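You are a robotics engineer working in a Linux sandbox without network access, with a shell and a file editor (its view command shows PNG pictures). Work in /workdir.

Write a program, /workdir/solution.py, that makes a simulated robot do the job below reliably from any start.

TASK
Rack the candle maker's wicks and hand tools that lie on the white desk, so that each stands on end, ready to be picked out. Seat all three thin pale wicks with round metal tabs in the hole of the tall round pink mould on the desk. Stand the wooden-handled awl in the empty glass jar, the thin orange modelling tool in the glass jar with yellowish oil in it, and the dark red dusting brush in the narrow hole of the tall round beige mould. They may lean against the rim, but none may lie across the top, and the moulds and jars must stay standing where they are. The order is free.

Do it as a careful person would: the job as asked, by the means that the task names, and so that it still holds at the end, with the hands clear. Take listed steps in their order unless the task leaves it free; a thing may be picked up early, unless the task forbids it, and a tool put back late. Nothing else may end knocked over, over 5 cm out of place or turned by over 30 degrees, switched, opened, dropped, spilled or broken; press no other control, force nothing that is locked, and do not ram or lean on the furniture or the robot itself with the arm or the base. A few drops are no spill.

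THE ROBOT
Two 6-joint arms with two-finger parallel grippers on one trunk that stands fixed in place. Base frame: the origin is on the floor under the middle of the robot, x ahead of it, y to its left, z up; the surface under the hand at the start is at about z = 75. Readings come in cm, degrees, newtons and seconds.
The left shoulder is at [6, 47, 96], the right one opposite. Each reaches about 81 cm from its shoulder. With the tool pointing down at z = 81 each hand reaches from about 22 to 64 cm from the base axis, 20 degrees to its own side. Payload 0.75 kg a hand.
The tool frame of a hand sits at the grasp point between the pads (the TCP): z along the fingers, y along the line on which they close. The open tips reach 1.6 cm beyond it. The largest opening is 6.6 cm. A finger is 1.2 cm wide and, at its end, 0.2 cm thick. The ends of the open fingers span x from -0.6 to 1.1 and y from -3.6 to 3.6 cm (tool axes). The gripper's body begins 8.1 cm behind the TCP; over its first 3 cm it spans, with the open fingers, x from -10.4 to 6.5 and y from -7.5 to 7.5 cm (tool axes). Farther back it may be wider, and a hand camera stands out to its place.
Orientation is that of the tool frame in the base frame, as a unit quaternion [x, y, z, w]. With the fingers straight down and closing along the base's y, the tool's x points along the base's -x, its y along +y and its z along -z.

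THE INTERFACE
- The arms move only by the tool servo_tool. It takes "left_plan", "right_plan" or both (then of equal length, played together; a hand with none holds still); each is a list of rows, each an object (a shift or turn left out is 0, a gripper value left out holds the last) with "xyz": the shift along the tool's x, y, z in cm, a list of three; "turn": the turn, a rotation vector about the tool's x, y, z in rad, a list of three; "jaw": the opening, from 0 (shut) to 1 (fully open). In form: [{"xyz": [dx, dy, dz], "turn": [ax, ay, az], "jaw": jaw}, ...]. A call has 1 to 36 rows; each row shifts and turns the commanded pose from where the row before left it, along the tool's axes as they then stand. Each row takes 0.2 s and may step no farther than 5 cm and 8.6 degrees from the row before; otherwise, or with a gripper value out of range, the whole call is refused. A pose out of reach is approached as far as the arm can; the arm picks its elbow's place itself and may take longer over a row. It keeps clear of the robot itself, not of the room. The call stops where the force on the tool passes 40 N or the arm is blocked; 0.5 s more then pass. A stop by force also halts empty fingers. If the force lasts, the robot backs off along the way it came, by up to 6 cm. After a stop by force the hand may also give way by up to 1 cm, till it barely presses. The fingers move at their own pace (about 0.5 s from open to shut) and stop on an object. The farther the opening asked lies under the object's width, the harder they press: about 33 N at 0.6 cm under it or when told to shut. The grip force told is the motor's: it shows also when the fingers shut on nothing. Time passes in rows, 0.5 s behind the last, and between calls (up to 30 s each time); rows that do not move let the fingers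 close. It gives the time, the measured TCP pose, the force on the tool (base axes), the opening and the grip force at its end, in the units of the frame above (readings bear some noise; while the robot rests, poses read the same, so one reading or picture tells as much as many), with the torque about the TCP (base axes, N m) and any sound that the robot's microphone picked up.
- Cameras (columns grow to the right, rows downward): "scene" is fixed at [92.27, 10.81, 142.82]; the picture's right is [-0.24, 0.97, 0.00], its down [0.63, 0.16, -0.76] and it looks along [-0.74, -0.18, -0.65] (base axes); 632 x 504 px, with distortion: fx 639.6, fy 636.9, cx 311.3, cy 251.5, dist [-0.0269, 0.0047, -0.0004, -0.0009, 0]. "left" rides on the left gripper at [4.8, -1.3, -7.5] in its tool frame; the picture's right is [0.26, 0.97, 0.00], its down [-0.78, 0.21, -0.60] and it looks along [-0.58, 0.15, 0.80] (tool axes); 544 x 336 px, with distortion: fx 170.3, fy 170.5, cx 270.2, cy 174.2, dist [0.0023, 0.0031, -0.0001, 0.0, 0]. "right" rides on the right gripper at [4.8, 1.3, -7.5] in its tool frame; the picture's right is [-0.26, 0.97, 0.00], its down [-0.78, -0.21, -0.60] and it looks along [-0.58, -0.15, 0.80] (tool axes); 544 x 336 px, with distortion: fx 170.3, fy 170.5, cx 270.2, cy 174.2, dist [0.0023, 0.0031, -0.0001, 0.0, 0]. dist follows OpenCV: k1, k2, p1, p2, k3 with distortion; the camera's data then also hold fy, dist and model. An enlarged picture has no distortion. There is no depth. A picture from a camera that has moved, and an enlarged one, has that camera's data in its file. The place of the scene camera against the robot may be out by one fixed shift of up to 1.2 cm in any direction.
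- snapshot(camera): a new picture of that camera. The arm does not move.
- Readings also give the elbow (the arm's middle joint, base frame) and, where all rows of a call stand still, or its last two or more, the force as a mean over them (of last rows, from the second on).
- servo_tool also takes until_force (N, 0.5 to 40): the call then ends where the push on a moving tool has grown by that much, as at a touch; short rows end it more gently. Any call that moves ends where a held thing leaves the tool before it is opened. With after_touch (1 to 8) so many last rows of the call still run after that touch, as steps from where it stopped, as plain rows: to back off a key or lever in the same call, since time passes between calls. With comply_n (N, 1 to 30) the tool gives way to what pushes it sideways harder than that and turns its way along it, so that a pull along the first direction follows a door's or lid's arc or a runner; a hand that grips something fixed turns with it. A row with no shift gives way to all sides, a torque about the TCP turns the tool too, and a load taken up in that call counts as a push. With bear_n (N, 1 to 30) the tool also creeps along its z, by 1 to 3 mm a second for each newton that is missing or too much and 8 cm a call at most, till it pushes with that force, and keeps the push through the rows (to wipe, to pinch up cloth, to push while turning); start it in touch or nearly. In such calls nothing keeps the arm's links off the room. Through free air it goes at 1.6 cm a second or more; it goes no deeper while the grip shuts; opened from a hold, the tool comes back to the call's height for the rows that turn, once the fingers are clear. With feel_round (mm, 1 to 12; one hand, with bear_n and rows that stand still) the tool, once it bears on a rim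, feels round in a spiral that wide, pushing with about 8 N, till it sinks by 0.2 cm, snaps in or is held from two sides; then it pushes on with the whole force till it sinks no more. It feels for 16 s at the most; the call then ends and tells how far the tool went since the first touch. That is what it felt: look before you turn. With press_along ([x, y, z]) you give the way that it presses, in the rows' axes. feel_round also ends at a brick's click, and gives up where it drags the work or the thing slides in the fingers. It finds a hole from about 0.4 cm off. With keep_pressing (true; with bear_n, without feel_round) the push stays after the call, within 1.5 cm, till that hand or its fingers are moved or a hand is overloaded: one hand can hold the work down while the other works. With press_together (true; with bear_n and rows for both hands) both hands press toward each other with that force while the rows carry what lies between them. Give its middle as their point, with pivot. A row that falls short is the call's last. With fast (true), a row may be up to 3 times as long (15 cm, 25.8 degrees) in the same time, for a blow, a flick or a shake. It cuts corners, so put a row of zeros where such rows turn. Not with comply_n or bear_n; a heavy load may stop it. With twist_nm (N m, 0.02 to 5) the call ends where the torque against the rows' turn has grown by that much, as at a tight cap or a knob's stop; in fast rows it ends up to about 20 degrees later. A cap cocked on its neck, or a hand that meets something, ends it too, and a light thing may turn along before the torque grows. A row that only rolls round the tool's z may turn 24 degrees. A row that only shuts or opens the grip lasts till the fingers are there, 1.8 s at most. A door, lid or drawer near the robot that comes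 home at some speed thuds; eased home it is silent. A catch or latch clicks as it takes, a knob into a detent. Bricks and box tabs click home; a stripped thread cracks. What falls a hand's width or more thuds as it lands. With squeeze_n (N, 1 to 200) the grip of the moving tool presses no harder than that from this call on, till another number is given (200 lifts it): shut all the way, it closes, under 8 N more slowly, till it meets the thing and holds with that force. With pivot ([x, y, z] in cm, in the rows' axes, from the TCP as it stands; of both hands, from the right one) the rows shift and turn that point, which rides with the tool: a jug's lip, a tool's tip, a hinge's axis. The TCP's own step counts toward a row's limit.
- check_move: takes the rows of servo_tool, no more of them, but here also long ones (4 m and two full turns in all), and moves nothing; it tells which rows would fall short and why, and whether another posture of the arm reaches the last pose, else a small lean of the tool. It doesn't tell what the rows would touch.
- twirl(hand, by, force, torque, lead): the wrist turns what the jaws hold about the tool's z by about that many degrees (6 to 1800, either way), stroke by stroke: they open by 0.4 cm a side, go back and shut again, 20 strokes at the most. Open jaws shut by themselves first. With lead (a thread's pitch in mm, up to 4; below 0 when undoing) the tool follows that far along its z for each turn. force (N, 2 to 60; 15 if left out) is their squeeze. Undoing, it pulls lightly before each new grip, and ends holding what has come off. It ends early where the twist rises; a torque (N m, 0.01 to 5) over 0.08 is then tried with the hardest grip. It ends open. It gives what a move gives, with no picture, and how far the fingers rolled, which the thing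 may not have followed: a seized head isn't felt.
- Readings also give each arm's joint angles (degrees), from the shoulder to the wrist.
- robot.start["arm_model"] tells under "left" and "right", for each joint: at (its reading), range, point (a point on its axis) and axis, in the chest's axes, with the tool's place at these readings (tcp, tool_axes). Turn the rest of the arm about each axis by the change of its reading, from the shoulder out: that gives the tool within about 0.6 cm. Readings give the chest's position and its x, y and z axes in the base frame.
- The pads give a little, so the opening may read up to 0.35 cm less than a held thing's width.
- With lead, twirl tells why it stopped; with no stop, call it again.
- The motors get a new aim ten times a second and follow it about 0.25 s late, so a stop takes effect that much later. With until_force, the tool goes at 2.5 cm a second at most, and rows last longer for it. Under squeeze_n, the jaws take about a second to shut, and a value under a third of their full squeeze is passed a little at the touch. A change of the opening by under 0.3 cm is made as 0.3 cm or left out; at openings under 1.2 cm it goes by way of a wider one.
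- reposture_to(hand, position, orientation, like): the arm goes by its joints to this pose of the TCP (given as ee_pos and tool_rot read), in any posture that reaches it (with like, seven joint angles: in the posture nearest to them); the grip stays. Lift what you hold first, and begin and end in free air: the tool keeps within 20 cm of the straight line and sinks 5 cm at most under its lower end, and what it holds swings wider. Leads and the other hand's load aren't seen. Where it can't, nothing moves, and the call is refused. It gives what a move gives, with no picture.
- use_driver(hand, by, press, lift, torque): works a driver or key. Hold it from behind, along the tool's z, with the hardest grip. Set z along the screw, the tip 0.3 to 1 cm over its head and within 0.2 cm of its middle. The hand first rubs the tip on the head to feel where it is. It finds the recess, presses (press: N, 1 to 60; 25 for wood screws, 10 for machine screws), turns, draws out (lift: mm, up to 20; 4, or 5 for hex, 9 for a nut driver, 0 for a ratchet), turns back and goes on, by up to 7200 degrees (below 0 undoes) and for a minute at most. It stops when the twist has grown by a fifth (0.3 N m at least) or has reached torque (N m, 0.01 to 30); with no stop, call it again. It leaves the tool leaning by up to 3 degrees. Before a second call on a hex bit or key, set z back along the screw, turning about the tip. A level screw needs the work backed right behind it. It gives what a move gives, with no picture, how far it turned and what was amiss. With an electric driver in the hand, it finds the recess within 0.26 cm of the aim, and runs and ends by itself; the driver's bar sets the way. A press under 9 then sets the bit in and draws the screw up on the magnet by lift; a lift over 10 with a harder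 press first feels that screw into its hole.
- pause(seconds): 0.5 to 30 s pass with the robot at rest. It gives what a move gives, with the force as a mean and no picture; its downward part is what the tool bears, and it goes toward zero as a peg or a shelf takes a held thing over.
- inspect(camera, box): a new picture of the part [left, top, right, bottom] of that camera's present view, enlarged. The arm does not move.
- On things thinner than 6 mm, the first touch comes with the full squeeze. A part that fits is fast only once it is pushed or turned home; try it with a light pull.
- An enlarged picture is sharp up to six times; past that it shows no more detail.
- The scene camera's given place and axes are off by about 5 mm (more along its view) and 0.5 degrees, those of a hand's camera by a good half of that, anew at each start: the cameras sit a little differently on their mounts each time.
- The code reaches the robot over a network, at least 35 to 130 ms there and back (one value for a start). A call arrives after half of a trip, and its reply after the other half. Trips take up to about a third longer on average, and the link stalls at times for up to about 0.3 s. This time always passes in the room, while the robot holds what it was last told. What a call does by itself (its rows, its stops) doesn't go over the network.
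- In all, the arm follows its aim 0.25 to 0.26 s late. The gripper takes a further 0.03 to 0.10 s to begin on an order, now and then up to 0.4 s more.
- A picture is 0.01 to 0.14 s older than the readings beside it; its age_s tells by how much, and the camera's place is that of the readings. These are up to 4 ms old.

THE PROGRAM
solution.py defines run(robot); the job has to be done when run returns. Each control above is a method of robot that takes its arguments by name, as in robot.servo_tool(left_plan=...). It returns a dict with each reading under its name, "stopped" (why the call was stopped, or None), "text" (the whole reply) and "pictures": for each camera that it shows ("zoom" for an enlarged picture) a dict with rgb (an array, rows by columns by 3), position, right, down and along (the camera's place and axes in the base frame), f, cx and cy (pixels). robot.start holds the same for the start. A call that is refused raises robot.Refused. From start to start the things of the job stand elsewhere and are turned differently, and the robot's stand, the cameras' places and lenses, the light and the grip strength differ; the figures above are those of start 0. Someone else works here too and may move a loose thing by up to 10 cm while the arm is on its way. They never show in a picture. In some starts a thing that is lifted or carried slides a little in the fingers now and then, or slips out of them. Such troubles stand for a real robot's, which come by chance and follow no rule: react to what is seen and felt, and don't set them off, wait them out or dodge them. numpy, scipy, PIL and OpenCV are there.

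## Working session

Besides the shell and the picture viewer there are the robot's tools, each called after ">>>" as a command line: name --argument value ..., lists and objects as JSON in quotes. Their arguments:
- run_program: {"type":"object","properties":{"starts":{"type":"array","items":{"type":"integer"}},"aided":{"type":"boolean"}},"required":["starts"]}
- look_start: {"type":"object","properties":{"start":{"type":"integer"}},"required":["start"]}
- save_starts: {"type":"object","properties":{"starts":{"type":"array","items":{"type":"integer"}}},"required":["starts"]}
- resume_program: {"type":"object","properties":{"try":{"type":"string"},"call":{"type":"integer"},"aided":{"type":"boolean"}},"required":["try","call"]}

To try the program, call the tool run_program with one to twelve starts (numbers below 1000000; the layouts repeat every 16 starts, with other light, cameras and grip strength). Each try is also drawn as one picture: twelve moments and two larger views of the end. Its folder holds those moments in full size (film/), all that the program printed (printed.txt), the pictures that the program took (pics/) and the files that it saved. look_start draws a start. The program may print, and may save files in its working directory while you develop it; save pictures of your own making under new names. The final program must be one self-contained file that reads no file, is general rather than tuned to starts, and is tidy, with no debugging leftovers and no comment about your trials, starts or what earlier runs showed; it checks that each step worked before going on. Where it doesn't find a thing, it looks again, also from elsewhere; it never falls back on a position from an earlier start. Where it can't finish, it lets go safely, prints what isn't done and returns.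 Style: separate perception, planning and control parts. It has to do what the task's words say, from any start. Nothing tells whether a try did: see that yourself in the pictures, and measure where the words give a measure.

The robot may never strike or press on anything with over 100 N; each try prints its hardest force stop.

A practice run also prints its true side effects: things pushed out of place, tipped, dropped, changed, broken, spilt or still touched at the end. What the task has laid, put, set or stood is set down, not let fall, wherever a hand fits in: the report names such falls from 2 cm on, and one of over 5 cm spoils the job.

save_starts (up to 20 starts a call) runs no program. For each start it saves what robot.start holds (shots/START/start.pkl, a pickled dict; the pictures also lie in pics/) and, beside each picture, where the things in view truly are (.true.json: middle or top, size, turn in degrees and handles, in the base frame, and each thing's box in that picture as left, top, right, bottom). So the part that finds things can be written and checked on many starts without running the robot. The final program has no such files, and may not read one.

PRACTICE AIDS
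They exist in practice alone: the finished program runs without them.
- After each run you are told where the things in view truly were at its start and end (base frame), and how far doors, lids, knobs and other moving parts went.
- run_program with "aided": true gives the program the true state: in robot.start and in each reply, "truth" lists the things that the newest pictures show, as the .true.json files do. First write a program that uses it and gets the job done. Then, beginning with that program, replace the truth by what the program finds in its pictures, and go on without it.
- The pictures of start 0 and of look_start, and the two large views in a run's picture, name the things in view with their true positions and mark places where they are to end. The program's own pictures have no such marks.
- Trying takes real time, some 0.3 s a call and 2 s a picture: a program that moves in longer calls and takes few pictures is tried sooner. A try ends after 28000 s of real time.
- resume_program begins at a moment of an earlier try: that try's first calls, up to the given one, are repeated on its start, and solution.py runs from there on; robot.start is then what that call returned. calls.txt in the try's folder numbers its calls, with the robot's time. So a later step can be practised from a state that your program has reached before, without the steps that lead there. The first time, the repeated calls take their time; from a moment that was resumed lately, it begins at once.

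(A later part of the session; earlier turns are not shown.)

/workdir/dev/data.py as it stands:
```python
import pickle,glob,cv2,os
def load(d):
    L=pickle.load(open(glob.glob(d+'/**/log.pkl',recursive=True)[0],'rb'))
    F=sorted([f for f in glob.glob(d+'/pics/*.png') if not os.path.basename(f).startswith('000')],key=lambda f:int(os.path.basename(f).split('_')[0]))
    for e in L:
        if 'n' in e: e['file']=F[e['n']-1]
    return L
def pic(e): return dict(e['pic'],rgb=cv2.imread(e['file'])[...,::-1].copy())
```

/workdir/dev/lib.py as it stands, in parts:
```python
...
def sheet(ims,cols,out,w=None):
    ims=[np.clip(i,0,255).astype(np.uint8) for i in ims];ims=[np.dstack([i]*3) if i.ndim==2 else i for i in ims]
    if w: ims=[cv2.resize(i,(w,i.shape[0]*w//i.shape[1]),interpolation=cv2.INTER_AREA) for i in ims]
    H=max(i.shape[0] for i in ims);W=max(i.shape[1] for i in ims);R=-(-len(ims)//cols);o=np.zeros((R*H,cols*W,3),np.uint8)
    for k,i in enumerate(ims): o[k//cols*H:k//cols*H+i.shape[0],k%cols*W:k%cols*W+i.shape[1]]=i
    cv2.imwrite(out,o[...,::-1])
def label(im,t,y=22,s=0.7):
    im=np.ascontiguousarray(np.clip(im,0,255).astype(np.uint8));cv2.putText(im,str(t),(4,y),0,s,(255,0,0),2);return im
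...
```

View /workdir/tmp/a.png

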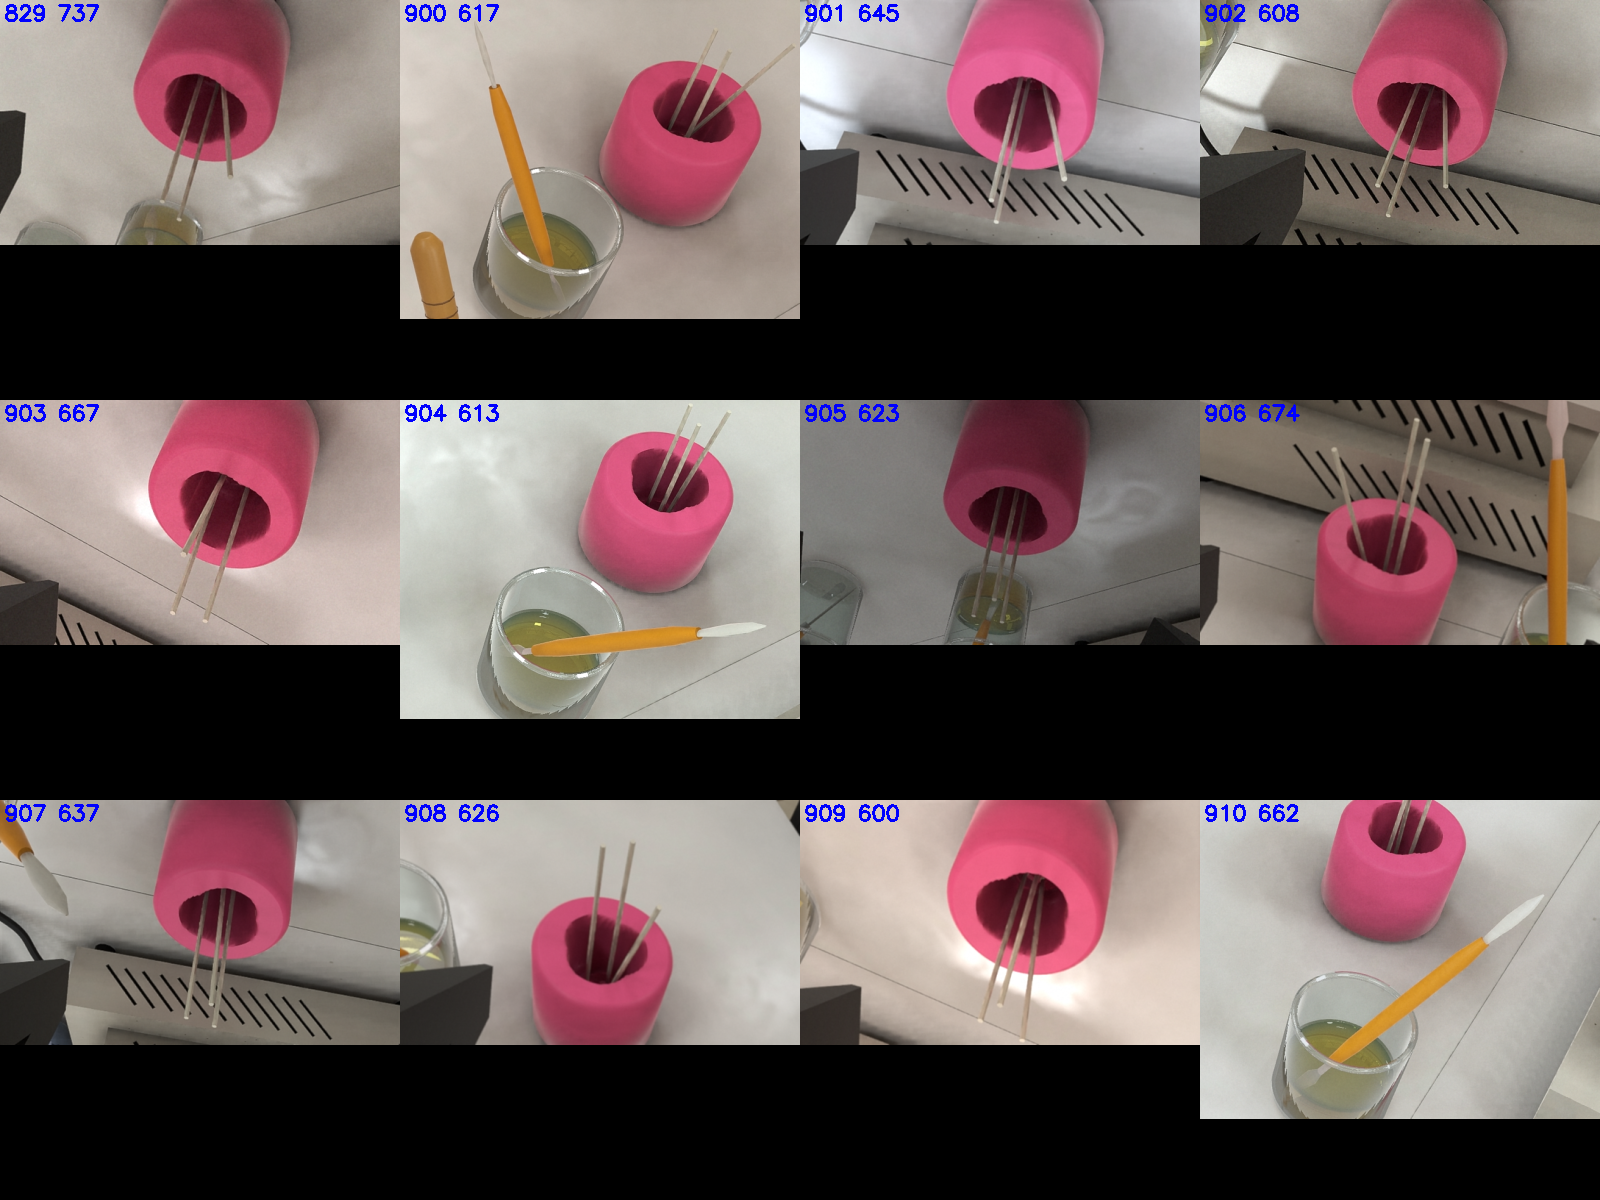

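>>> run_program --starts '[911,912,913,914,915,916,917,918,919,920,921,922]'

```text
start 911: the program ran to its end; ended at 501 s after 637 calls; force stops 0; side effects: none; picture: runs/084_start911/film.png
truly, at the start (base frame, cm): tabbed wick middle [27.0, 20.0, 75.3], turned -90.0 degrees; tall pink tulip mould middle [49.0, 23.5, 78.0], turned 70.0 degrees; tabbed wick middle [37.0, 12.0, 75.4], turned -90.0 degrees; tabbed wick middle [27.0, 28.0, 75.3], turned -90.0 degrees; wooden awl middle [26.5, 2.6, 75.7], turned -98.0 degrees; empty candle jar middle [54.2, 1.9, 78.4], turned -90.0 degrees; orange modelling tool middle [44.8, -7.7, 75.5], turned -7.0 degrees; empty candle jar middle [54.3, 11.8, 78.4], turned -82.0 degrees; dusting brush middle [37.1, -35.9, 75.6], turned -70.0 degrees; tall rosebud mould middle [50.1, -15.1, 78.0], turned 106.0 degrees; warming plate cord middle [59.9, -24.0, 75.7]
truly, at the end (base frame, cm): tabbed wick middle [49.5, 22.7, 82.0], turned -167.0 degrees; tall pink tulip mould middle [49.0, 23.5, 78.0], turned 70.0 degrees; tabbed wick middle [49.0, 24.0, 82.0], turned -56.0 degrees; tabbed wick middle [47.9, 23.3, 82.0], turned -169.0 degrees; wooden awl middle [53.0, 1.0, 81.2], turned 54.0 degrees; empty candle jar middle [54.2, 1.9, 78.4], turned -90.0 degrees; orange modelling tool middle [56.7, 10.5, 82.4], turned 150.0 degrees; empty candle jar middle [54.3, 11.8, 78.4], turned -82.0 degrees; dusting brush middle [53.0, -17.7, 84.9], turned -39.0 degrees; tall rosebud mould middle [50.1, -15.1, 78.0], turned 106.0 degrees
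truly, parts that move: fan button slides from 0 (shut) to 2 (open) mm: -0 at the start, -0 to -0 on the way, -0 at the end; fan rotor turns from 0 (shut) to 360 (open) degrees: 0 at the start, 0 to 0 on the way, 0 at the end; wick case lid turns from 0 (shut) to 125 (open) degrees: -0 at the start, -0 to -0 on the way, -0 at the end; dial turns from 0 (shut) to 355 (open) degrees: 0 at the start, 0 to 0 on the way, 0 at the end
Trying again: the wick is not where it was seen
Trying again: the wick is not where it was seen
Trying again: the brush is not where it was seen
All wicks and tools stand in their holders.

start 912: the program ran to its end; ended at 567 s after 606 calls; force stops 0; side effects: none; picture: runs/084_start912/film.png
truly, at the start (base frame, cm): tabbed wick middle [27.0, 20.0, 75.3], turned -90.0 degrees; tall pink tulip mould middle [41.8, 21.4, 78.0], turned -148.0 degrees; tabbed wick middle [37.0, 12.0, 75.4], turned -90.0 degrees; tabbed wick middle [27.0, 28.0, 75.3], turned -90.0 degrees; wooden awl middle [24.3, 5.0, 75.7], turned -96.0 degrees; empty candle jar middle [50.3, -5.6, 78.4], turned -169.0 degrees; orange modelling tool middle [34.2, -11.8, 75.5], turned -89.0 degrees; empty candle jar middle [49.4, 7.4, 78.4], turned -178.0 degrees; dusting brush middle [24.8, -21.8, 75.6], turned -86.0 degrees; tall rosebud mould middle [46.7, -23.8, 78.0], turned 87.0 degrees; warming plate middle [68.8, 26.3, 80.4], turned -88.0 degrees
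truly, at the end (base frame, cm): tabbed wick middle [42.2, 22.3, 82.0], turned 91.0 degrees; tall pink tulip mould middle [41.8, 21.4, 78.0], turned -148.0 degrees; tabbed wick middle [41.1, 21.6, 82.0], turned 170.0 degrees; tabbed wick middle [42.1, 20.9, 82.0], turned 99.0 degrees; wooden awl middle [49.3, -6.7, 81.2], turned 57.0 degrees; empty candle jar middle [50.3, -5.6, 78.4], turned -169.0 degrees; orange modelling tool middle [51.8, 6.1, 82.4], turned 152.0 degrees; empty candle jar middle [49.4, 7.4, 78.4], turned -178.0 degrees; dusting brush middle [49.5, -26.5, 84.8], turned -42.0 degrees; tall rosebud mould middle [46.7, -23.8, 78.0], turned 87.0 degrees; pink silicone mould sheet middle [75.0, 47.5, 75.4], turned -89.0 degrees; warming plate middle [68.8, 26.3, 80.4], turned -88.0 degrees
truly, parts that move: warming plate minus key slides from 0 (shut) to 2 (open) mm: -0 at the start, -0 to -0 on the way, -0 at the end; warming plate plus key slides from 0 (shut) to 2 (open) mm: -0 at the start, -0 to -0 on the way, -0 at the end; fan rotor turns from 0 (shut) to 360 (open) degrees: 0 at the start, 0 to 0 on the way, 0 at the end; fan button slides from 0 (shut) to 2 (open) mm: -0 at the start, -0 to -0 on the way, -0 at the end; hot plate knob turns from 0 (shut) to 240 (open) degrees: 0 at the start, 0 to 0 on the way, 0 at the end; top drawer unit drawer slides from 0 (shut) to 535 (open) mm: 0 at the start, 0 to 0 on the way, 0 at the end; dial turns from 0 (shut) to 355 (open) degrees: 0 at the start, 0 to 0 on the way, 0 at the end; wick case lid turns from 0 (shut) to 125 (open) degrees: -0 at the start, -0 to -0 on the way, -0 at the end
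Trying again: the pink mould is not where it was seen
Trying again: the jar with oil is not where it was seen
All wicks and tools stand in their holders.

start 913: the program ran to its end; ended at 526 s after 645 calls; force stops 0; side effects: none; picture: runs/084_start913/film.png
truly, at the start (base frame, cm): tabbed wick middle [27.0, 20.0, 75.3], turned -90.0 degrees; tall pink tulip mould middle [41.9, 21.0, 78.0], turned 91.0 degrees; tabbed wick middle [37.0, 12.0, 75.4], turned -90.0 degrees; tabbed wick middle [27.0, 28.0, 75.3], turned -90.0 degrees; wooden awl middle [31.7, 2.8, 75.7], turned -167.0 degrees; empty candle jar middle [47.0, 4.4, 78.4], turned 73.0 degrees; orange modelling tool middle [28.0, -10.8, 75.5], turned -57.0 degrees; empty candle jar middle [54.5, 15.9, 78.4], turned -12.0 degrees; dusting brush middle [29.8, -34.3, 75.6], turned -67.0 degrees; tall rosebud mould middle [40.1, -15.8, 78.0], turned -93.0 degrees
truly, at the end (base frame, cm): tabbed wick middle [42.1, 20.4, 82.0], turned 61.0 degrees; tall pink tulip mould middle [41.9, 21.0, 78.0], turned 91.0 degrees; tabbed wick middle [41.7, 21.9, 82.0], turned 108.0 degrees; tabbed wick middle [43.4, 21.9, 82.0], turned -34.0 degrees; wooden awl middle [45.9, 3.3, 81.2], turned 56.0 degrees; empty candle jar middle [47.0, 4.4, 78.4], turned 73.0 degrees; orange modelling tool middle [55.5, 13.4, 82.4], turned 115.0 degrees; empty candle jar middle [54.5, 15.9, 78.4], turned -12.0 degrees; dusting brush middle [42.8, -18.6, 84.8], turned -43.0 degrees; tall rosebud mould middle [40.1, -15.8, 78.0], turned -93.0 degrees
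truly, parts that move: fan button slides from 0 (shut) to 2 (open) mm: -0 at the start, -0 to -0 on the way, -0 at the end; fan rotor turns from 0 (shut) to 360 (open) degrees: 0 at the start, 0 to 0 on the way, 0 at the end; dial turns from 0 (shut) to 355 (open) degrees: 0 at the start, 0 to 0 on the way, 0 at the end
Trying again: the pink mould is not where it was seen
All wicks and tools stand in their holders.

start 914: the program ran to its end; ended at 680 s after 1175 calls; force stops 0; side effects: none; picture: runs/084_start914/film.png
truly, at the start (base frame, cm): tabbed wick middle [27.0, 20.0, 75.3], turned -90.0 degrees; tall pink tulip mould middle [52.3, 21.1, 78.0], turned 78.0 degrees; tabbed wick middle [37.0, 12.0, 75.4], turned -90.0 degrees; tabbed wick middle [27.0, 28.0, 75.3], turned -90.0 degrees; wooden awl middle [32.1, 3.8, 75.7], turned 134.0 degrees; empty candle jar middle [44.0, -1.0, 78.4], turned -90.0 degrees; orange modelling tool middle [44.2, -7.6, 75.5], turned -6.0 degrees; empty candle jar middle [54.2, 8.1, 78.4], turned -179.0 degrees; dusting brush middle [36.0, -34.2, 75.6], turned -111.0 degrees; tall rosebud mould middle [44.9, -20.0, 78.0], turned 107.0 degrees; warming plate cord middle [59.9, -24.0, 75.7]
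truly, at the end (base frame, cm): tabbed wick middle [53.0, 21.6, 82.0], turned 86.0 degrees; tall pink tulip mould middle [52.3, 21.1, 78.0], turned 78.0 degrees; tabbed wick middle [52.0, 20.3, 82.0], turned 99.0 degrees; tabbed wick middle [51.7, 21.6, 82.0], turned 128.0 degrees; wooden awl middle [44.7, -2.3, 81.2], turned 116.0 degrees; empty candle jar middle [44.0, -1.0, 78.4], turned -90.0 degrees; orange modelling tool middle [54.1, 5.4, 82.5], turned 90.0 degrees; empty candle jar middle [54.2, 8.1, 78.4], turned -179.0 degrees; dusting brush middle [48.7, -21.2, 84.8], turned -16.0 degrees; tall rosebud mould middle [44.9, -20.0, 78.0], turned 107.0 degrees
truly, parts that move: warming plate minus key slides from 0 (shut) to 2 (open) mm: -0 at the start, -0 to -0 on the way, -0 at the end; warming plate plus key slides from 0 (shut) to 2 (open) mm: -0 at the start, -0 to -0 on the way, -0 at the end; red warming plate switch turns from -10 (shut) to 10 (open) degrees: -10 at the start, -10 to -10 on the way, -10 at the end; fan button slides from 0 (shut) to 2 (open) mm: -0 at the start, -0 to -0 on the way, -0 at the end; fan rotor turns from 0 (shut) to 360 (open) degrees: 0 at the start, 0 to 0 on the way, 0 at the end; dial turns from 0 (shut) to 355 (open) degrees: 0 at the start, 0 to 0 on the way, 0 at the end; wick case lid turns from 0 (shut) to 125 (open) degrees: -0 at the start, -0 to -0 on the way, -0 at the end
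Trying again: the empty jar is not where it was seen
Trying again: the empty jar is not where it was seen
All wicks and tools stand in their holders.

start 915: the program ran to its end; ended at 467 s after 617 calls; force stops 0; side effects: none; picture: runs/084_start915/film.png
truly, at the start (base frame, cm): tabbed wick middle [32.0, 20.0, 75.3], turned -90.0 degrees; tall pink tulip mould middle [49.6, 23.8, 78.0], turned 20.0 degrees; tabbed wick middle [42.0, 12.0, 75.4], turned -90.0 degrees; tabbed wick middle [32.0, 28.0, 75.3], turned -90.0 degrees; wooden awl middle [34.4, 4.5, 75.7], turned -176.0 degrees; empty candle jar middle [49.0, -1.0, 78.4], turned -90.0 degrees; orange modelling tool middle [36.4, -10.3, 75.5], turned -91.0 degrees; empty candle jar middle [57.8, 3.8, 78.4], turned -157.0 degrees; dusting brush middle [43.0, -32.0, 75.6], turned -145.0 degrees; tall rosebud mould middle [44.9, -12.8, 78.0], turned 7.0 degrees; warming plate cord middle [64.9, -24.0, 75.7]
truly, at the end (base frame, cm): tabbed wick middle [49.7, 24.4, 82.0], turned 85.0 degrees; tall pink tulip mould middle [49.6, 23.8, 78.0], turned 20.0 degrees; tabbed wick middle [48.7, 23.4, 82.0], turned -126.0 degrees; tabbed wick middle [50.1, 23.2, 82.0], turned 95.0 degrees; wooden awl middle [47.5, -1.4, 81.2], turned 27.0 degrees; empty candle jar middle [49.0, -1.0, 78.4], turned -90.0 degrees; orange modelling tool middle [59.4, 1.6, 82.4], turned -54.0 degrees; empty candle jar middle [57.8, 3.8, 78.4], turned -157.0 degrees; dusting brush middle [48.1, -15.1, 84.8], turned -37.0 degrees; tall rosebud mould middle [44.9, -12.8, 78.0], turned 7.0 degrees; small weighing cup middle [21.5, 67.5, 77.3], turned -90.0 degrees
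truly, parts that move: fan button slides from 0 (shut) to 2 (open) mm: -0 at the start, -0 to -0 on the way, -0 at the end; fan rotor turns from 0 (shut) to 360 (open) degrees: 0 at the start, 0 to 0 on the way, 0 at the end; wick case lid turns from 0 (shut) to 125 (open) degrees: -0 at the start, -0 to -0 on the way, -0 at the end; dial turns from 0 (shut) to 355 (open) degrees: 0 at the start, 0 to 0 on the way, 0 at the end
All wicks and tools stand in their holders.

start 916: the program ran to its end; ended at 472 s after 577 calls; force stops 0; side effects: none; picture: runs/084_start916/film.png
truly, at the start (base frame, cm): tabbed wick middle [27.0, 20.0, 75.3], turned -90.0 degrees; tall pink tulip mould middle [46.2, 22.1, 78.0], turned -108.0 degrees; tabbed wick middle [37.0, 12.0, 75.4], turned -90.0 degrees; tabbed wick middle [27.0, 28.0, 75.3], turned -90.0 degrees; wooden awl middle [34.8, -1.1, 75.7], turned -46.0 degrees; empty candle jar middle [52.9, 1.8, 78.4], turned -91.0 degrees; orange modelling tool middle [24.3, -22.5, 75.5], turned -98.0 degrees; empty candle jar middle [48.0, 11.1, 78.4], turned 66.0 degrees; dusting brush middle [32.0, -42.9, 75.6], turned -76.0 degrees; tall rosebud mould middle [43.1, -12.7, 78.0], turned -71.0 degrees
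truly, at the end (base frame, cm): tabbed wick middle [45.5, 22.0, 82.0], turned -168.0 degrees; tall pink tulip mould middle [46.2, 22.1, 78.0], turned -108.0 degrees; tabbed wick middle [46.8, 23.8, 82.0], turned -168.0 degrees; tabbed wick middle [46.7, 21.6, 82.0], turned 112.0 degrees; wooden awl middle [51.4, 2.0, 81.2], turned -6.0 degrees; empty candle jar middle [52.9, 1.8, 78.4], turned -91.0 degrees; orange modelling tool middle [46.9, 8.6, 82.4], turned 66.0 degrees; empty candle jar middle [48.0, 11.1, 78.4], turned 66.0 degrees; dusting brush middle [43.3, -8.8, 84.8], turned 88.0 degrees; tall rosebud mould middle [43.1, -12.7, 78.0], turned -71.0 degrees; small weighing cup middle [16.5, 67.5, 77.3], turned -90.0 degrees; warming plate cord middle [59.9, -24.0, 75.7]
truly, parts that move: fan rotor turns from 0 (shut) to 360 (open) degrees: 0 at the start, 0 to 0 on the way, 0 at the end; fan button slides from 0 (shut) to 2 (open) mm: -0 at the start, -0 to -0 on the way, -0 at the end; wick case lid turns from 0 (shut) to 125 (open) degrees: -0 at the start, -0 to -0 on the way, -0 at the end; dial turns from 0 (shut) to 355 (open) degrees: 0 at the start, 0 to 0 on the way, 0 at the end
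All wicks and tools stand in their holders.

start 917: the program ran to its end; ended at 521 s after 603 calls; force stops 0; side effects: none; picture: runs/084_start917/film.png
truly, at the start (base frame, cm): tabbed wick middle [27.0, 30.0, 75.3], turned -90.0 degrees; tall pink tulip mould middle [53.3, 32.2, 78.0], turned 34.0 degrees; tabbed wick middle [37.0, 22.0, 75.4], turned -90.0 degrees; tabbed wick middle [27.0, 38.0, 75.3], turned -90.0 degrees; wooden awl middle [31.3, 14.0, 75.7], turned 172.0 degrees; empty candle jar middle [48.2, 6.4, 78.4], turned 43.0 degrees; orange modelling tool middle [31.2, 3.7, 75.5], turned -162.0 degrees; empty candle jar middle [49.4, 20.5, 78.4], turned 178.0 degrees; dusting brush middle [32.3, -28.5, 75.6], turned -91.0 degrees; tall rosebud mould middle [51.0, -5.7, 78.0], turned 12.0 degrees; warming plate cord middle [59.9, -14.0, 75.7]
truly, at the end (base frame, cm): tabbed wick middle [54.0, 32.3, 82.0], turned 61.0 degrees; tall pink tulip mould middle [53.3, 32.2, 78.0], turned 34.0 degrees; tabbed wick middle [52.9, 31.5, 82.0], turned 165.0 degrees; tabbed wick middle [52.4, 32.9, 82.0], turned 33.0 degrees; wooden awl middle [48.7, 7.8, 81.2], turned -120.0 degrees; empty candle jar middle [48.2, 6.4, 78.4], turned 43.0 degrees; orange modelling tool middle [50.5, 18.0, 82.4], turned -61.0 degrees; empty candle jar middle [49.4, 20.5, 78.4], turned 178.0 degrees; dusting brush middle [54.3, -7.8, 84.8], turned -33.0 degrees; tall rosebud mould middle [51.0, -5.7, 78.0], turned 12.0 degrees
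truly, parts that move: fan rotor turns from 0 (shut) to 360 (open) degrees: 0 at the start, 0 to 0 on the way, 0 at the end; fan button slides from 0 (shut) to 2 (open) mm: -0 at the start, -0 to -0 on the way, -0 at the end; dial turns from 0 (shut) to 355 (open) degrees: 0 at the start, 0 to 0 on the way, 0 at the end; hot plate knob turns from 0 (shut) to 240 (open) degrees: 0 at the start, 0 to 0 on the way, 0 at the end; red warming plate switch turns from -10 (shut) to 10 (open) degrees: -10 at the start, -10 to -10 on the way, -10 at the end; wick case lid turns from 0 (shut) to 125 (open) degrees: -0 at the start, -0 to -0 on the way, -0 at the end
Trying again: the wick is not where it was seen
All wicks and tools stand in their holders.

start 918: the program ran to its end; ended at 472 s after 584 calls; force stops 0; side effects: none; picture: runs/084_start918/film.png
truly, at the start (base frame, cm): tabbed wick middle [27.0, 25.0, 75.3], turned -90.0 degrees; tall pink tulip mould middle [52.5, 28.8, 78.0], turned -105.0 degrees; tabbed wick middle [37.0, 17.0, 75.4], turned -90.0 degrees; tabbed wick middle [27.0, 33.0, 75.3], turned -90.0 degrees; wooden awl middle [28.9, 4.5, 75.7], turned 0.0 degrees; empty candle jar middle [52.3, 2.5, 78.4], turned -44.0 degrees; orange modelling tool middle [37.5, -9.2, 75.5], turned -82.0 degrees; empty candle jar middle [53.3, 14.4, 78.4], turned -76.0 degrees; dusting brush middle [35.2, -34.1, 75.6], turned -129.0 degrees; tall rosebud mould middle [46.3, -10.0, 78.0], turned 129.0 degrees; warming plate cord middle [59.9, -19.0, 75.7]
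truly, at the end (base frame, cm): tabbed wick middle [52.2, 29.6, 82.0], turned 93.0 degrees; tall pink tulip mould middle [52.5, 28.8, 78.0], turned -105.0 degrees; tabbed wick middle [53.2, 28.8, 82.0], turned -109.0 degrees; tabbed wick middle [51.9, 28.4, 82.0], turned 114.0 degrees; wooden awl middle [51.0, 1.9, 81.2], turned 28.0 degrees; empty candle jar middle [52.4, 2.5, 78.4], turned -45.0 degrees; orange modelling tool middle [54.0, 17.1, 82.5], turned -114.0 degrees; empty candle jar middle [53.3, 14.4, 78.4], turned -76.0 degrees; dusting brush middle [46.5, -6.1, 84.8], turned 89.0 degrees; tall rosebud mould middle [46.3, -10.0, 78.0], turned 129.0 degrees
truly, parts that move: fan rotor turns from 0 (shut) to 360 (open) degrees: 0 at the start, 0 to 0 on the way, 0 at the end; fan button slides from 0 (shut) to 2 (open) mm: -0 at the start, -0 to -0 on the way, -0 at the end; hot plate knob turns from 0 (shut) to 240 (open) degrees: 0 at the start, 0 to 0 on the way, 0 at the end; wick case lid turns from 0 (shut) to 125 (open) degrees: -0 at the start, -0 to -0 on the way, -0 at the end; dial turns from 0 (shut) to 355 (open) degrees: 0 at the start, 0 to 0 on the way, 0 at the end
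Trying again: the wick is not where it was seen
All wicks and tools stand in their holders.

start 919: the program ran to its end; ended at 457 s after 587 calls; force stops 0; side effects: none; picture: runs/084_start919/film.png
truly, at the start (base frame, cm): tabbed wick middle [27.0, 25.0, 75.3], turned -90.0 degrees; tall pink tulip mould middle [42.8, 28.1, 78.0], turned -115.0 degrees; tabbed wick middle [37.0, 17.0, 75.4], turned -90.0 degrees; tabbed wick middle [27.0, 33.0, 75.3], turned -90.0 degrees; wooden awl middle [24.6, -6.9, 75.7], turned -93.0 degrees; empty candle jar middle [44.0, 4.0, 78.4], turned -90.0 degrees; orange modelling tool middle [36.3, -10.9, 75.5], turned -85.0 degrees; empty candle jar middle [51.2, 13.6, 78.4], turned -160.0 degrees; dusting brush middle [41.4, -32.5, 75.6], turned -86.0 degrees; tall rosebud mould middle [47.6, -9.2, 78.0], turned -177.0 degrees; warming plate cord middle [59.9, -19.0, 75.7]; warming plate middle [68.8, 31.3, 80.4], turned -88.0 degrees
truly, at the end (base frame, cm): tabbed wick middle [43.4, 27.7, 82.0], turned 72.0 degrees; tall pink tulip mould middle [42.8, 28.1, 78.0], turned -115.0 degrees; tabbed wick middle [43.5, 29.8, 82.0], turned 124.0 degrees; tabbed wick middle [42.2, 28.2, 82.0], turned 49.0 degrees; wooden awl middle [44.0, 5.5, 81.2], turned -89.0 degrees; empty candle jar middle [44.0, 4.0, 78.4], turned -90.0 degrees; orange modelling tool middle [53.9, 13.3, 82.4], turned 179.0 degrees; empty candle jar middle [51.2, 13.6, 78.4], turned -160.0 degrees; dusting brush middle [43.7, -9.7, 84.9], turned -175.0 degrees; tall rosebud mould middle [47.6, -9.2, 78.0], turned -177.0 degrees
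truly, parts that move: fan button slides from 0 (shut) to 2 (open) mm: -0 at the start, -0 to -0 on the way, -0 at the end; fan rotor turns from 0 (shut) to 360 (open) degrees: 0 at the start, 0 to 0 on the way, 0 at the end; dial turns from 0 (shut) to 355 (open) degrees: 0 at the start, 0 to 0 on the way, 0 at the end
All wicks and tools stand in their holders.

start 920: the program ran to its end; ended at 509 s after 629 calls; force stops 0; side effects: none; picture: runs/084_start920/film.png
truly, at the start (base frame, cm): tabbed wick middle [27.0, 25.0, 75.3], turned -90.0 degrees; tall pink tulip mould middle [47.5, 27.8, 78.0], turned -65.0 degrees; tabbed wick middle [37.0, 17.0, 75.4], turned -90.0 degrees; tabbed wick middle [27.0, 33.0, 75.3], turned -90.0 degrees; wooden awl middle [29.5, 6.6, 75.7], turned 162.0 degrees; empty candle jar middle [44.0, 4.0, 78.4], turned -90.0 degrees; orange modelling tool middle [32.1, -8.1, 75.5], turned -104.0 degrees; empty candle jar middle [52.3, 17.2, 78.4], turned 82.0 degrees; dusting brush middle [26.4, -9.3, 75.6], turned 98.0 degrees; tall rosebud mould middle [48.2, -12.0, 78.0], turned -117.0 degrees; warming plate cord middle [59.9, -19.0, 75.7]; warming plate middle [68.8, 31.3, 80.4], turned -88.0 degrees; fan button middle [70.4, 9.1, 77.9], slid to -0.0 (shut 0.0, open 0.2)
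truly, at the end (base frame, cm): tabbed wick middle [46.5, 28.3, 82.0], turned 22.0 degrees; tall pink tulip mould middle [47.5, 27.8, 78.0], turned -65.0 degrees; tabbed wick middle [47.2, 27.2, 82.0], turned 94.0 degrees; tabbed wick middle [47.9, 28.3, 82.0], turned 10.0 degrees; wooden awl middle [42.9, 3.0, 81.2], turned 52.0 degrees; empty candle jar middle [44.0, 4.0, 78.4], turned -90.0 degrees; orange modelling tool middle [52.4, 14.5, 82.5], turned 94.0 degrees; empty candle jar middle [52.3, 17.2, 78.4], turned 82.0 degrees; dusting brush middle [49.8, -15.6, 84.8], turned -64.0 degrees; tall rosebud mould middle [48.2, -12.0, 78.0], turned -117.0 degrees
truly, parts that move: fan button slides from 0 (shut) to 2 (open) mm: -0 at the start, -0 to -0 on the way, -0 at the end; fan rotor turns from 0 (shut) to 360 (open) degrees: 0 at the start, 0 to 0 on the way, 0 at the end; red warming plate switch turns from -10 (shut) to 10 (open) degrees: -10 at the start, -10 to -10 on the way, -10 at the end; dial turns from 0 (shut) to 355 (open) degrees: 0 at the start, 0 to 0 on the way, 0 at the end; wick case lid turns from 0 (shut) to 125 (open) degrees: -0 at the start, -0 to -0 on the way, -0 at the end; warming plate minus key slides from 0 (shut) to 2 (open) mm: -0 at the start, -0 to -0 on the way, -0 at the end; warming plate plus key slides from 0 (shut) to 2 (open) mm: -0 at the start, -0 to -0 on the way, -0 at the end
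All wicks and tools stand in their holders.

start 921: the program ran to its end; ended at 470 s after 583 calls; force stops 0; side effects: none; picture: runs/084_start921/film.png
truly, at the start (base frame, cm): tabbed wick middle [27.0, 20.0, 75.3], turned -90.0 degrees; tall pink tulip mould middle [40.6, 23.8, 78.0], turned -111.0 degrees; tabbed wick middle [37.0, 12.0, 75.4], turned -90.0 degrees; tabbed wick middle [27.0, 28.0, 75.3], turned -90.0 degrees; wooden awl middle [28.8, 5.8, 75.7], turned -171.0 degrees; empty candle jar middle [44.0, -1.0, 78.4], turned -90.0 degrees; orange modelling tool middle [30.4, -8.0, 75.5], turned -173.0 degrees; empty candle jar middle [51.5, 12.1, 78.4], turned 102.0 degrees; dusting brush middle [35.3, -36.3, 75.6], turned -32.0 degrees; tall rosebud mould middle [50.1, -19.4, 78.0], turned 167.0 degrees; warming plate middle [68.8, 26.3, 80.4], turned -88.0 degrees
truly, at the end (base frame, cm): tabbed wick middle [41.1, 23.3, 82.0], turned 55.0 degrees; tall pink tulip mould middle [40.6, 23.8, 78.0], turned -111.0 degrees; tabbed wick middle [39.9, 23.8, 82.0], turned 167.0 degrees; tabbed wick middle [41.3, 25.5, 82.0], turned 50.0 degrees; wooden awl middle [44.5, 0.4, 81.2], turned -116.0 degrees; empty candle jar middle [44.0, -1.0, 78.4], turned -90.0 degrees; orange modelling tool middle [54.2, 12.1, 82.4], turned 0.0 degrees; empty candle jar middle [51.5, 12.1, 78.4], turned 102.0 degrees; dusting brush middle [49.6, -15.5, 84.8], turned 96.0 degrees; tall rosebud mould middle [50.1, -19.4, 78.0], turned 167.0 degrees; small weighing cup middle [16.5, 67.5, 77.3], turned -90.0 degrees
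truly, parts that move: fan button slides from 0 (shut) to 2 (open) mm: -0 at the start, -0 to -0 on the way, -0 at the end; fan rotor turns from 0 (shut) to 360 (open) degrees: 0 at the start, 0 to 0 on the way, 0 at the end; dial turns from 0 (shut) to 355 (open) degrees: 0 at the start, 0 to 0 on the way, 0 at the end
All wicks and tools stand in their holders.

start 922: the program ran to its end; ended at 494 s after 627 calls; force stops 0; side effects: none; picture: runs/084_start922/film.png
truly, at the start (base frame, cm): tabbed wick middle [27.0, 20.0, 75.3], turned -90.0 degrees; tall pink tulip mould middle [54.2, 23.5, 78.0], turned 104.0 degrees; tabbed wick middle [37.0, 12.0, 75.4], turned -90.0 degrees; tabbed wick middle [27.0, 28.0, 75.3], turned -90.0 degrees; wooden awl middle [26.1, -8.1, 75.7], turned -96.0 degrees; empty candle jar middle [44.0, -1.0, 78.4], turned -90.0 degrees; orange modelling tool middle [35.0, -0.3, 75.5], turned 77.0 degrees; empty candle jar middle [51.5, 13.7, 78.4], turned -111.0 degrees; dusting brush middle [40.3, -37.2, 75.6], turned -8.0 degrees; tall rosebud mould middle [52.1, -11.3, 78.0], turned -21.0 degrees; warming plate middle [68.8, 26.3, 80.4], turned -88.0 degrees
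truly, at the end (base frame, cm): tabbed wick middle [53.4, 23.1, 82.0], turned -169.0 degrees; tall pink tulip mould middle [54.2, 23.5, 78.0], turned 104.0 degrees; tabbed wick middle [54.9, 23.3, 82.0], turned -79.0 degrees; tabbed wick middle [54.1, 24.7, 82.0], turned -112.0 degrees; wooden awl middle [44.6, 0.3, 81.2], turned -115.0 degrees; empty candle jar middle [44.0, -1.0, 78.4], turned -90.0 degrees; orange modelling tool middle [53.7, 15.3, 82.5], turned 30.0 degrees; empty candle jar middle [51.5, 13.7, 78.4], turned -111.0 degrees; dusting brush middle [51.9, -15.2, 84.8], turned -93.0 degrees; tall rosebud mould middle [52.1, -11.3, 78.0], turned -21.0 degrees; small weighing cup middle [16.5, 67.5, 77.3], turned -90.0 degrees; warming plate cord middle [59.9, -24.0, 75.7]
truly, parts that move: fan button slides from 0 (shut) to 2 (open) mm: -0 at the start, -0 to -0 on the way, -0 at the end; fan rotor turns from 0 (shut) to 360 (open) degrees: 0 at the start, 0 to 0 on the way, 0 at the end; hot plate knob turns from 0 (shut) to 240 (open) degrees: 0 at the start, 0 to 0 on the way, 0 at the end; warming plate minus key slides from 0 (shut) to 2 (open) mm: -0 at the start, -0 to -0 on the way, -0 at the end; warming plate plus key slides from 0 (shut) to 2 (open) mm: -0 at the start, -0 to -0 on the way, -0 at the end; dial turns from 0 (shut) to 355 (open) degrees: 0 at the start, 0 to 0 on the way, 0 at the end
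All wicks and tools stand in their holders.
```

```bash
cd /workdir && ls dev | head -80; head -c 1500 runs/084_start913/calls.txt; echo; ls runs/084_start913/pics | head -60; cat runs/084_start913/printed.txt
```

```text
aided.sh
build.sh
data.py
debug.py
edit.py
exp.py
feeltest.py
fg.py
kin.py
lib.py
mont.py
picktest.py
pinkend.py
plantest.py
probe.py
probe2.py
rel.py
relexp.py
rig.py
see.py
show.py
stub.py
t1.py
t_733.py
t_aim.py
t_awl.py
t_brush.py
t_check.py
t_clip.py
t_close.py
t_cmp.py
t_crop.py
t_expo.py
t_false.py
t_gain.py
t_gain2.py
t_gain3.py
t_held.py
t_lean.py
t_moved.py
t_pin.py
t_plan.py
t_stand.py
t_survey.py
t_wick.py
t_width.py
tri.py
truth.py
truthfit.py
1 0.2 s check_move
2 2.2 s servo_tool
3 2.3 s check_move
4 4.3 s servo_tool
5 4.5 s inspect
6 4.6 s inspect
7 4.7 s inspect
8 4.8 s inspect
9 5.0 s inspect
10 5.1 s inspect
11 5.2 s inspect
12 5.4 s inspect
13 5.5 s inspect
14 5.6 s inspect
15 5.7 s inspect
16 5.8 s inspect
17 6.0 s inspect
18 8.2 s check_move
19 13.6 s servo_tool
20 14.4 s servo_tool
21 14.6 s snapshot
22 14.7 s inspect
23 15.7 s servo_tool
24 15.8 s snapshot
25 15.9 s inspect
26 17.0 s servo_tool
27 17.1 s inspect
28 18.4 s servo_tool
29 19.6 s servo_tool
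30 20.6 s servo_tool
31 20.8 s snapshot
32 20.9 s inspect
33 22.0 s servo_tool
34 22.8 s servo_tool
35 23.6 s servo_tool
36 24.4 s servo_tool
37 25.2 s servo_tool
38 26.1 s servo_tool
39 26.9 s servo_tool
40 27.7 s servo_tool
41 28.9 s servo_tool
42 30.9 s servo_tool
43 31.2 s check_move
44 33.6 s servo_tool
45 34.9 s reposture_to
46 35.0 s check_move
47 37.7 s servo_tool
48 37.8 s inspect
49 38.0 s inspect
50 38.1 s inspect
51 38.3 s inspect
52 40.3 s servo_tool
53 40.5 s check_move
54 44.1 s servo_tool
55 44.2 s snapshot
56 44.3 s inspect
57 44.6 s snapshot
58 44.7 s inspect
59 46.2 s servo_tool
60 47.1 s servo_tool
61 47.9 s servo_tool
62 48.7 s servo_tool
63 50.5 s servo_tool
64 51.4 s servo_tool
65 52.2 s servo_tool
66 52.3 s inspect
67 52.5 s snapshot
68 52.6 s inspect
69 53.0 s snapshot
70 53.1 s inspect
71 53.3 s check_move
72 57.0 s servo_tool
73 57.9 s servo_tool
74 58.7 s servo_tool
75 59.5 s servo_tool
76 60.3 s servo_tool
77 61.1 s servo_tool

000_left.json
000_left.png
000_right.json
000_right.png
000_scene.json
000_scene.png
005_zoom.json
005_zoom.png
006_zoom.json
006_zoom.png
007_zoom.json
007_zoom.png
008_zoom.json
008_zoom.png
009_zoom.json
009_zoom.png
010_zoom.json
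010_zoom.png
012_zoom.json
012_zoom.png
013_zoom.json
013_zoom.png
014_zoom.json
014_zoom.png
015_zoom.json
015_zoom.png
016_zoom.json
016_zoom.png
017_zoom.json
017_zoom.png
018_zoom.json
018_zoom.png
023_left.json
023_left.png
024_zoom.json
024_zoom.png
026_left.json
026_left.png
027_zoom.json
027_zoom.png
029_zoom.json
029_zoom.png
034_left.json
034_left.png
035_zoom.json
035_zoom.png
054_zoom.json
054_zoom.png
055_zoom.json
055_zoom.png
056_zoom.json
056_zoom.png
057_zoom.json
057_zoom.png
062_right.json
062_right.png
063_zoom.json
063_zoom.png
064_right.json
064_right.png
Trying again: the pink mould is not where it was seen
All wicks and tools stand in their holders.
```

```bash
cd /workdir && cat dev/t_check.py | head -60; cat dev/lib.py | head -60; cat runs/084_start913/pics/029_zoom.json; cat dev/mont.py
```

```text
import sys;sys.path.insert(0,'dev')
from lib import *
SURE_ROD=0
import lib;lib.SURE_ROD=0.1
K={k.name:k for k in ROD_KINDS};ims=[]
for r in sys.argv[1:]:
    L=[e for e in load('runs/'+r) if e['tag']=='check'];tint={c:wide_tint('runs/'+r,c) for c in('scene','left','right')}
    for a,b in zip(L[::2],L[1::2]):
        k=K[a['kind']];h=true_desk(a['truth']).holders[k.holder];o=k.name[:4];t=time.time();V=[]
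        tr=[x for x in a['truth'] if NAMES.get(x['name']) is k and x['centre'][2]>77]
        for e in(a,b):
            v=View.of(pic(e),tint[e['cam']]);p=pin(v,h,3.5);
            if p: V.append(p)
        F=find_standing(V,k,h,k.count+1)
        for p in V:
            im=label(p.rgb,len(ims));ims.append(im);draw_holder(im,p,h)
            for f in F[:len(tr)]: draw_rod(im,p,f)
        print(o,len(tr),len(F),*['%.2f(%.1f)'%(f.score,min([9]+[np.linalg.norm(x['centre']-centre(f)) for x in tr])) for f in F],round(time.time()-t,1))
sheet(ims[:24],4,'tmp/b.png',480)
import sys,time,glob;sys.path.insert(0,'/workdir/dev')
from data import *
exec(compile(''.join(open('/workdir/'+f).read() for f in ['src/1_head.py','dev/truth.py','src/2_perception.py','src/3_planning.py','src/4_control.py']),'all','exec'))
def sheet(ims,cols,out,w=None):
    ims=[np.clip(i,0,255).astype(np.uint8) for i in ims];ims=[np.dstack([i]*3) if i.ndim==2 else i for i in ims]
    if w: ims=[cv2.resize(i,(w,i.shape[0]*w//i.shape[1]),interpolation=cv2.INTER_AREA) for i in ims]
    H=max(i.shape[0] for i in ims);W=max(i.shape[1] for i in ims);R=-(-len(ims)//cols);o=np.zeros((R*H,cols*W,3),np.uint8)
    for k,i in enumerate(ims): o[k//cols*H:k//cols*H+i.shape[0],k%cols*W:k%cols*W+i.shape[1]]=i
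    cv2.imwrite(out,o[...,::-1])
def label(im,t,y=22,s=0.7):
    im=np.ascontiguousarray(np.clip(im,0,255).astype(np.uint8));cv2.putText(im,str(t),(4,y),0,s,(255,0,0),2);return im
def wide_tint(d,cam):
    import json
    f='%s/pics/000_%s'%(d,cam)
    p=json.load(open(f+'.json'));p=p.get('camera',p) if isinstance(p.get('camera'),dict) else p
    return View.of(dict(p,rgb=cv2.imread(f+'.png')[...,::-1])).tint
def centre(r): return r.at(r.kind.length/2)
def draw_rod(im,v,r,c=(0,0,255)):
    s=np.linspace(0,r.kind.length,40);side=unit(np.cross(r.axis,r.foot-v.place));R=r.kind.radius(s)[:,None]+(0.15 if r.kind.tab else 0)
    P=v.project(np.r_[r.at(s)+R*side,(r.at(s)-R*side)[::-1]]);cv2.polylines(im,[np.int32(P*16)],True,c,1,cv2.LINE_AA,4)
    P=v.project(arc(r.foot[None],side[None],np.cross(side,r.axis)[None],r.kind.tab or .1,np.arange(0,360,20))[0]);cv2.polylines(im,[np.int32(P*16)],True,(0,200,0),1,cv2.LINE_AA,4)
def draw_holder(im,v,h,c=(0,0,255)):
    for r,z in((h.kind.hole,0),(h.kind.radius,0),(h.kind.radius,h.kind.height)):
        P=v.project(h.mouth-z*UP+r*heading(np.arange(0,360,10)*DEG))
        for p in P: cv2.circle(im,tuple(np.int32(p*16)),12,c,-1,cv2.LINE_AA,4)
KINDS={k.name:k for k in ROD_KINDS+HOLDER_KINDS}
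def thing(x): return x if not isinstance(x,(list,tuple)) else Rod(KINDS[x[1]],x[2],x[3]) if len(x) and isinstance(x[0],str) and x[0]=='rod' else Holder(KINDS[x[1]],x[2]) if len(x) and isinstance(x[0],str) else [thing(y) for y in x]
def log(run):
    d=glob.glob('/workdir/runs/'+run)[0];L=pickle.load(open(d+'/log.pkl','rb'))
    F=sorted([f for f in glob.glob(d+'/pics/*.png') if not os.path.basename(f).startswith('000')],key=lambda f:int(os.path.basename(f).split('_')[0]))
    for e in L: e['F']=F;e['run']=os.path.basename(d)
    return L
def view_of(e):
    import json
    if isinstance(e['n'],tuple):
        T=[]
        for f in e['F'][e['n'][0]-1:e['n'][1]]:
            if 'zoom' not in f: continue
            p=json.load(open(f[:-4]+'.json'));p=p['camera'] if isinstance(p.get('camera'),dict) else p
            T.append(View.of(dict(p,rgb=cv2.imread(f)[...,::-1]),e['tint']).but(place=e['place']))
        return plan_view(T,DESK_SPOTS.min(0)[:2]-6,DESK_SPOTS.max(0)[:2]+6)
    return View(cv2.imread(e['F'][e['n']-1])[...,::-1].astype(np.float32),e['place'],e['matrix'],e['tint'])
{"position": [65.62, 33.21, 160.24], "right": [-0.6395, 0.7688, 0.0], "down": [0.6428, 0.5346, -0.5486], "along": [-0.4218, -0.3508, -0.8361], "f": 5349.7, "cx": -65.7, "cy": -1112.3, "age_s": 0.103}import sys,cv2,numpy as np
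def mont(files,out,cols=3,w=None,label=True):
    ims=[cv2.imread(f) if isinstance(f,str) else f for f in files]
    if w: ims=[cv2.resize(i,(w,int(i.shape[0]*w/i.shape[1])),interpolation=cv2.INTER_AREA) for i in ims]
    H=max(i.shape[0] for i in ims);W=max(i.shape[1] for i in ims)
    rows=-(-len(ims)//cols);o=np.zeros((rows*H,cols*W,3),np.uint8)
    for k,i in enumerate(ims):
        i=i.copy()
        if label and isinstance(files[k],str): cv2.putText(i,files[k].split('/')[-1][:-4],(4,14),0,.45,(0,0,255),1)
        o[k//cols*H:k//cols*H+i.shape[0],k%cols*W:k%cols*W+i.shape[1]]=i
    cv2.imwrite(out,o)
if __name__=='__main__':
    mont(sys.argv[4:],sys.argv[1],int(sys.argv[2]),int(sys.argv[3]))
```

```bash
cd /workdir && cat > dev/t_alarm.py <<'E'
import sys;sys.path.insert(0,'dev')
from lib import *
import json,re,collections
ims=[]
for d in sorted(sum([glob.glob('runs/'+a) for a in sys.argv[1:]],[])):
    txt=open(d+'/printed.txt').read()
    if not re.search('(mould|jar|oil) is not where',txt): continue
    F=sorted([f for f in glob.glob(d+'/pics/*.png') if not os.path.basename(f).startswith('000')],key=lambda f:int(os.path.basename(f).split('_')[0]))
    s=json.load(open(d+'/pics/000_scene.json'));s=s['camera'] if isinstance(s.get('camera'),dict) else s
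    J=[json.load(open(f[:-4]+'.json')) for f in F]
    sc=[np.allclose(j['position'],s['position'],atol=.05) for j in J]
    first=next(j for j,x in zip(J,sc) if x)
    for i,j in enumerate(J):
        if i and sc[i] and sc[i-1] and (j['cx'],j['cy'])==(first['cx'],first['cy']):
            print(d[-3:],os.path.basename(F[i-1]))
            ims.append(label(cv2.imread(F[i-1])[...,::-1],d[-3:]+' '+os.path.basename(F[i-1])[:4],40,1.3))
sheet(ims,5,'tmp/a.png',320)
E
python dev/t_alarm.py '083_*' '084_*'
```

```text
909 325_zoom.png
910 368_zoom.png
912 122_zoom.png
912 435_zoom.png
913 563_zoom.png
914 651_zoom.png
914 813_zoom.png
```

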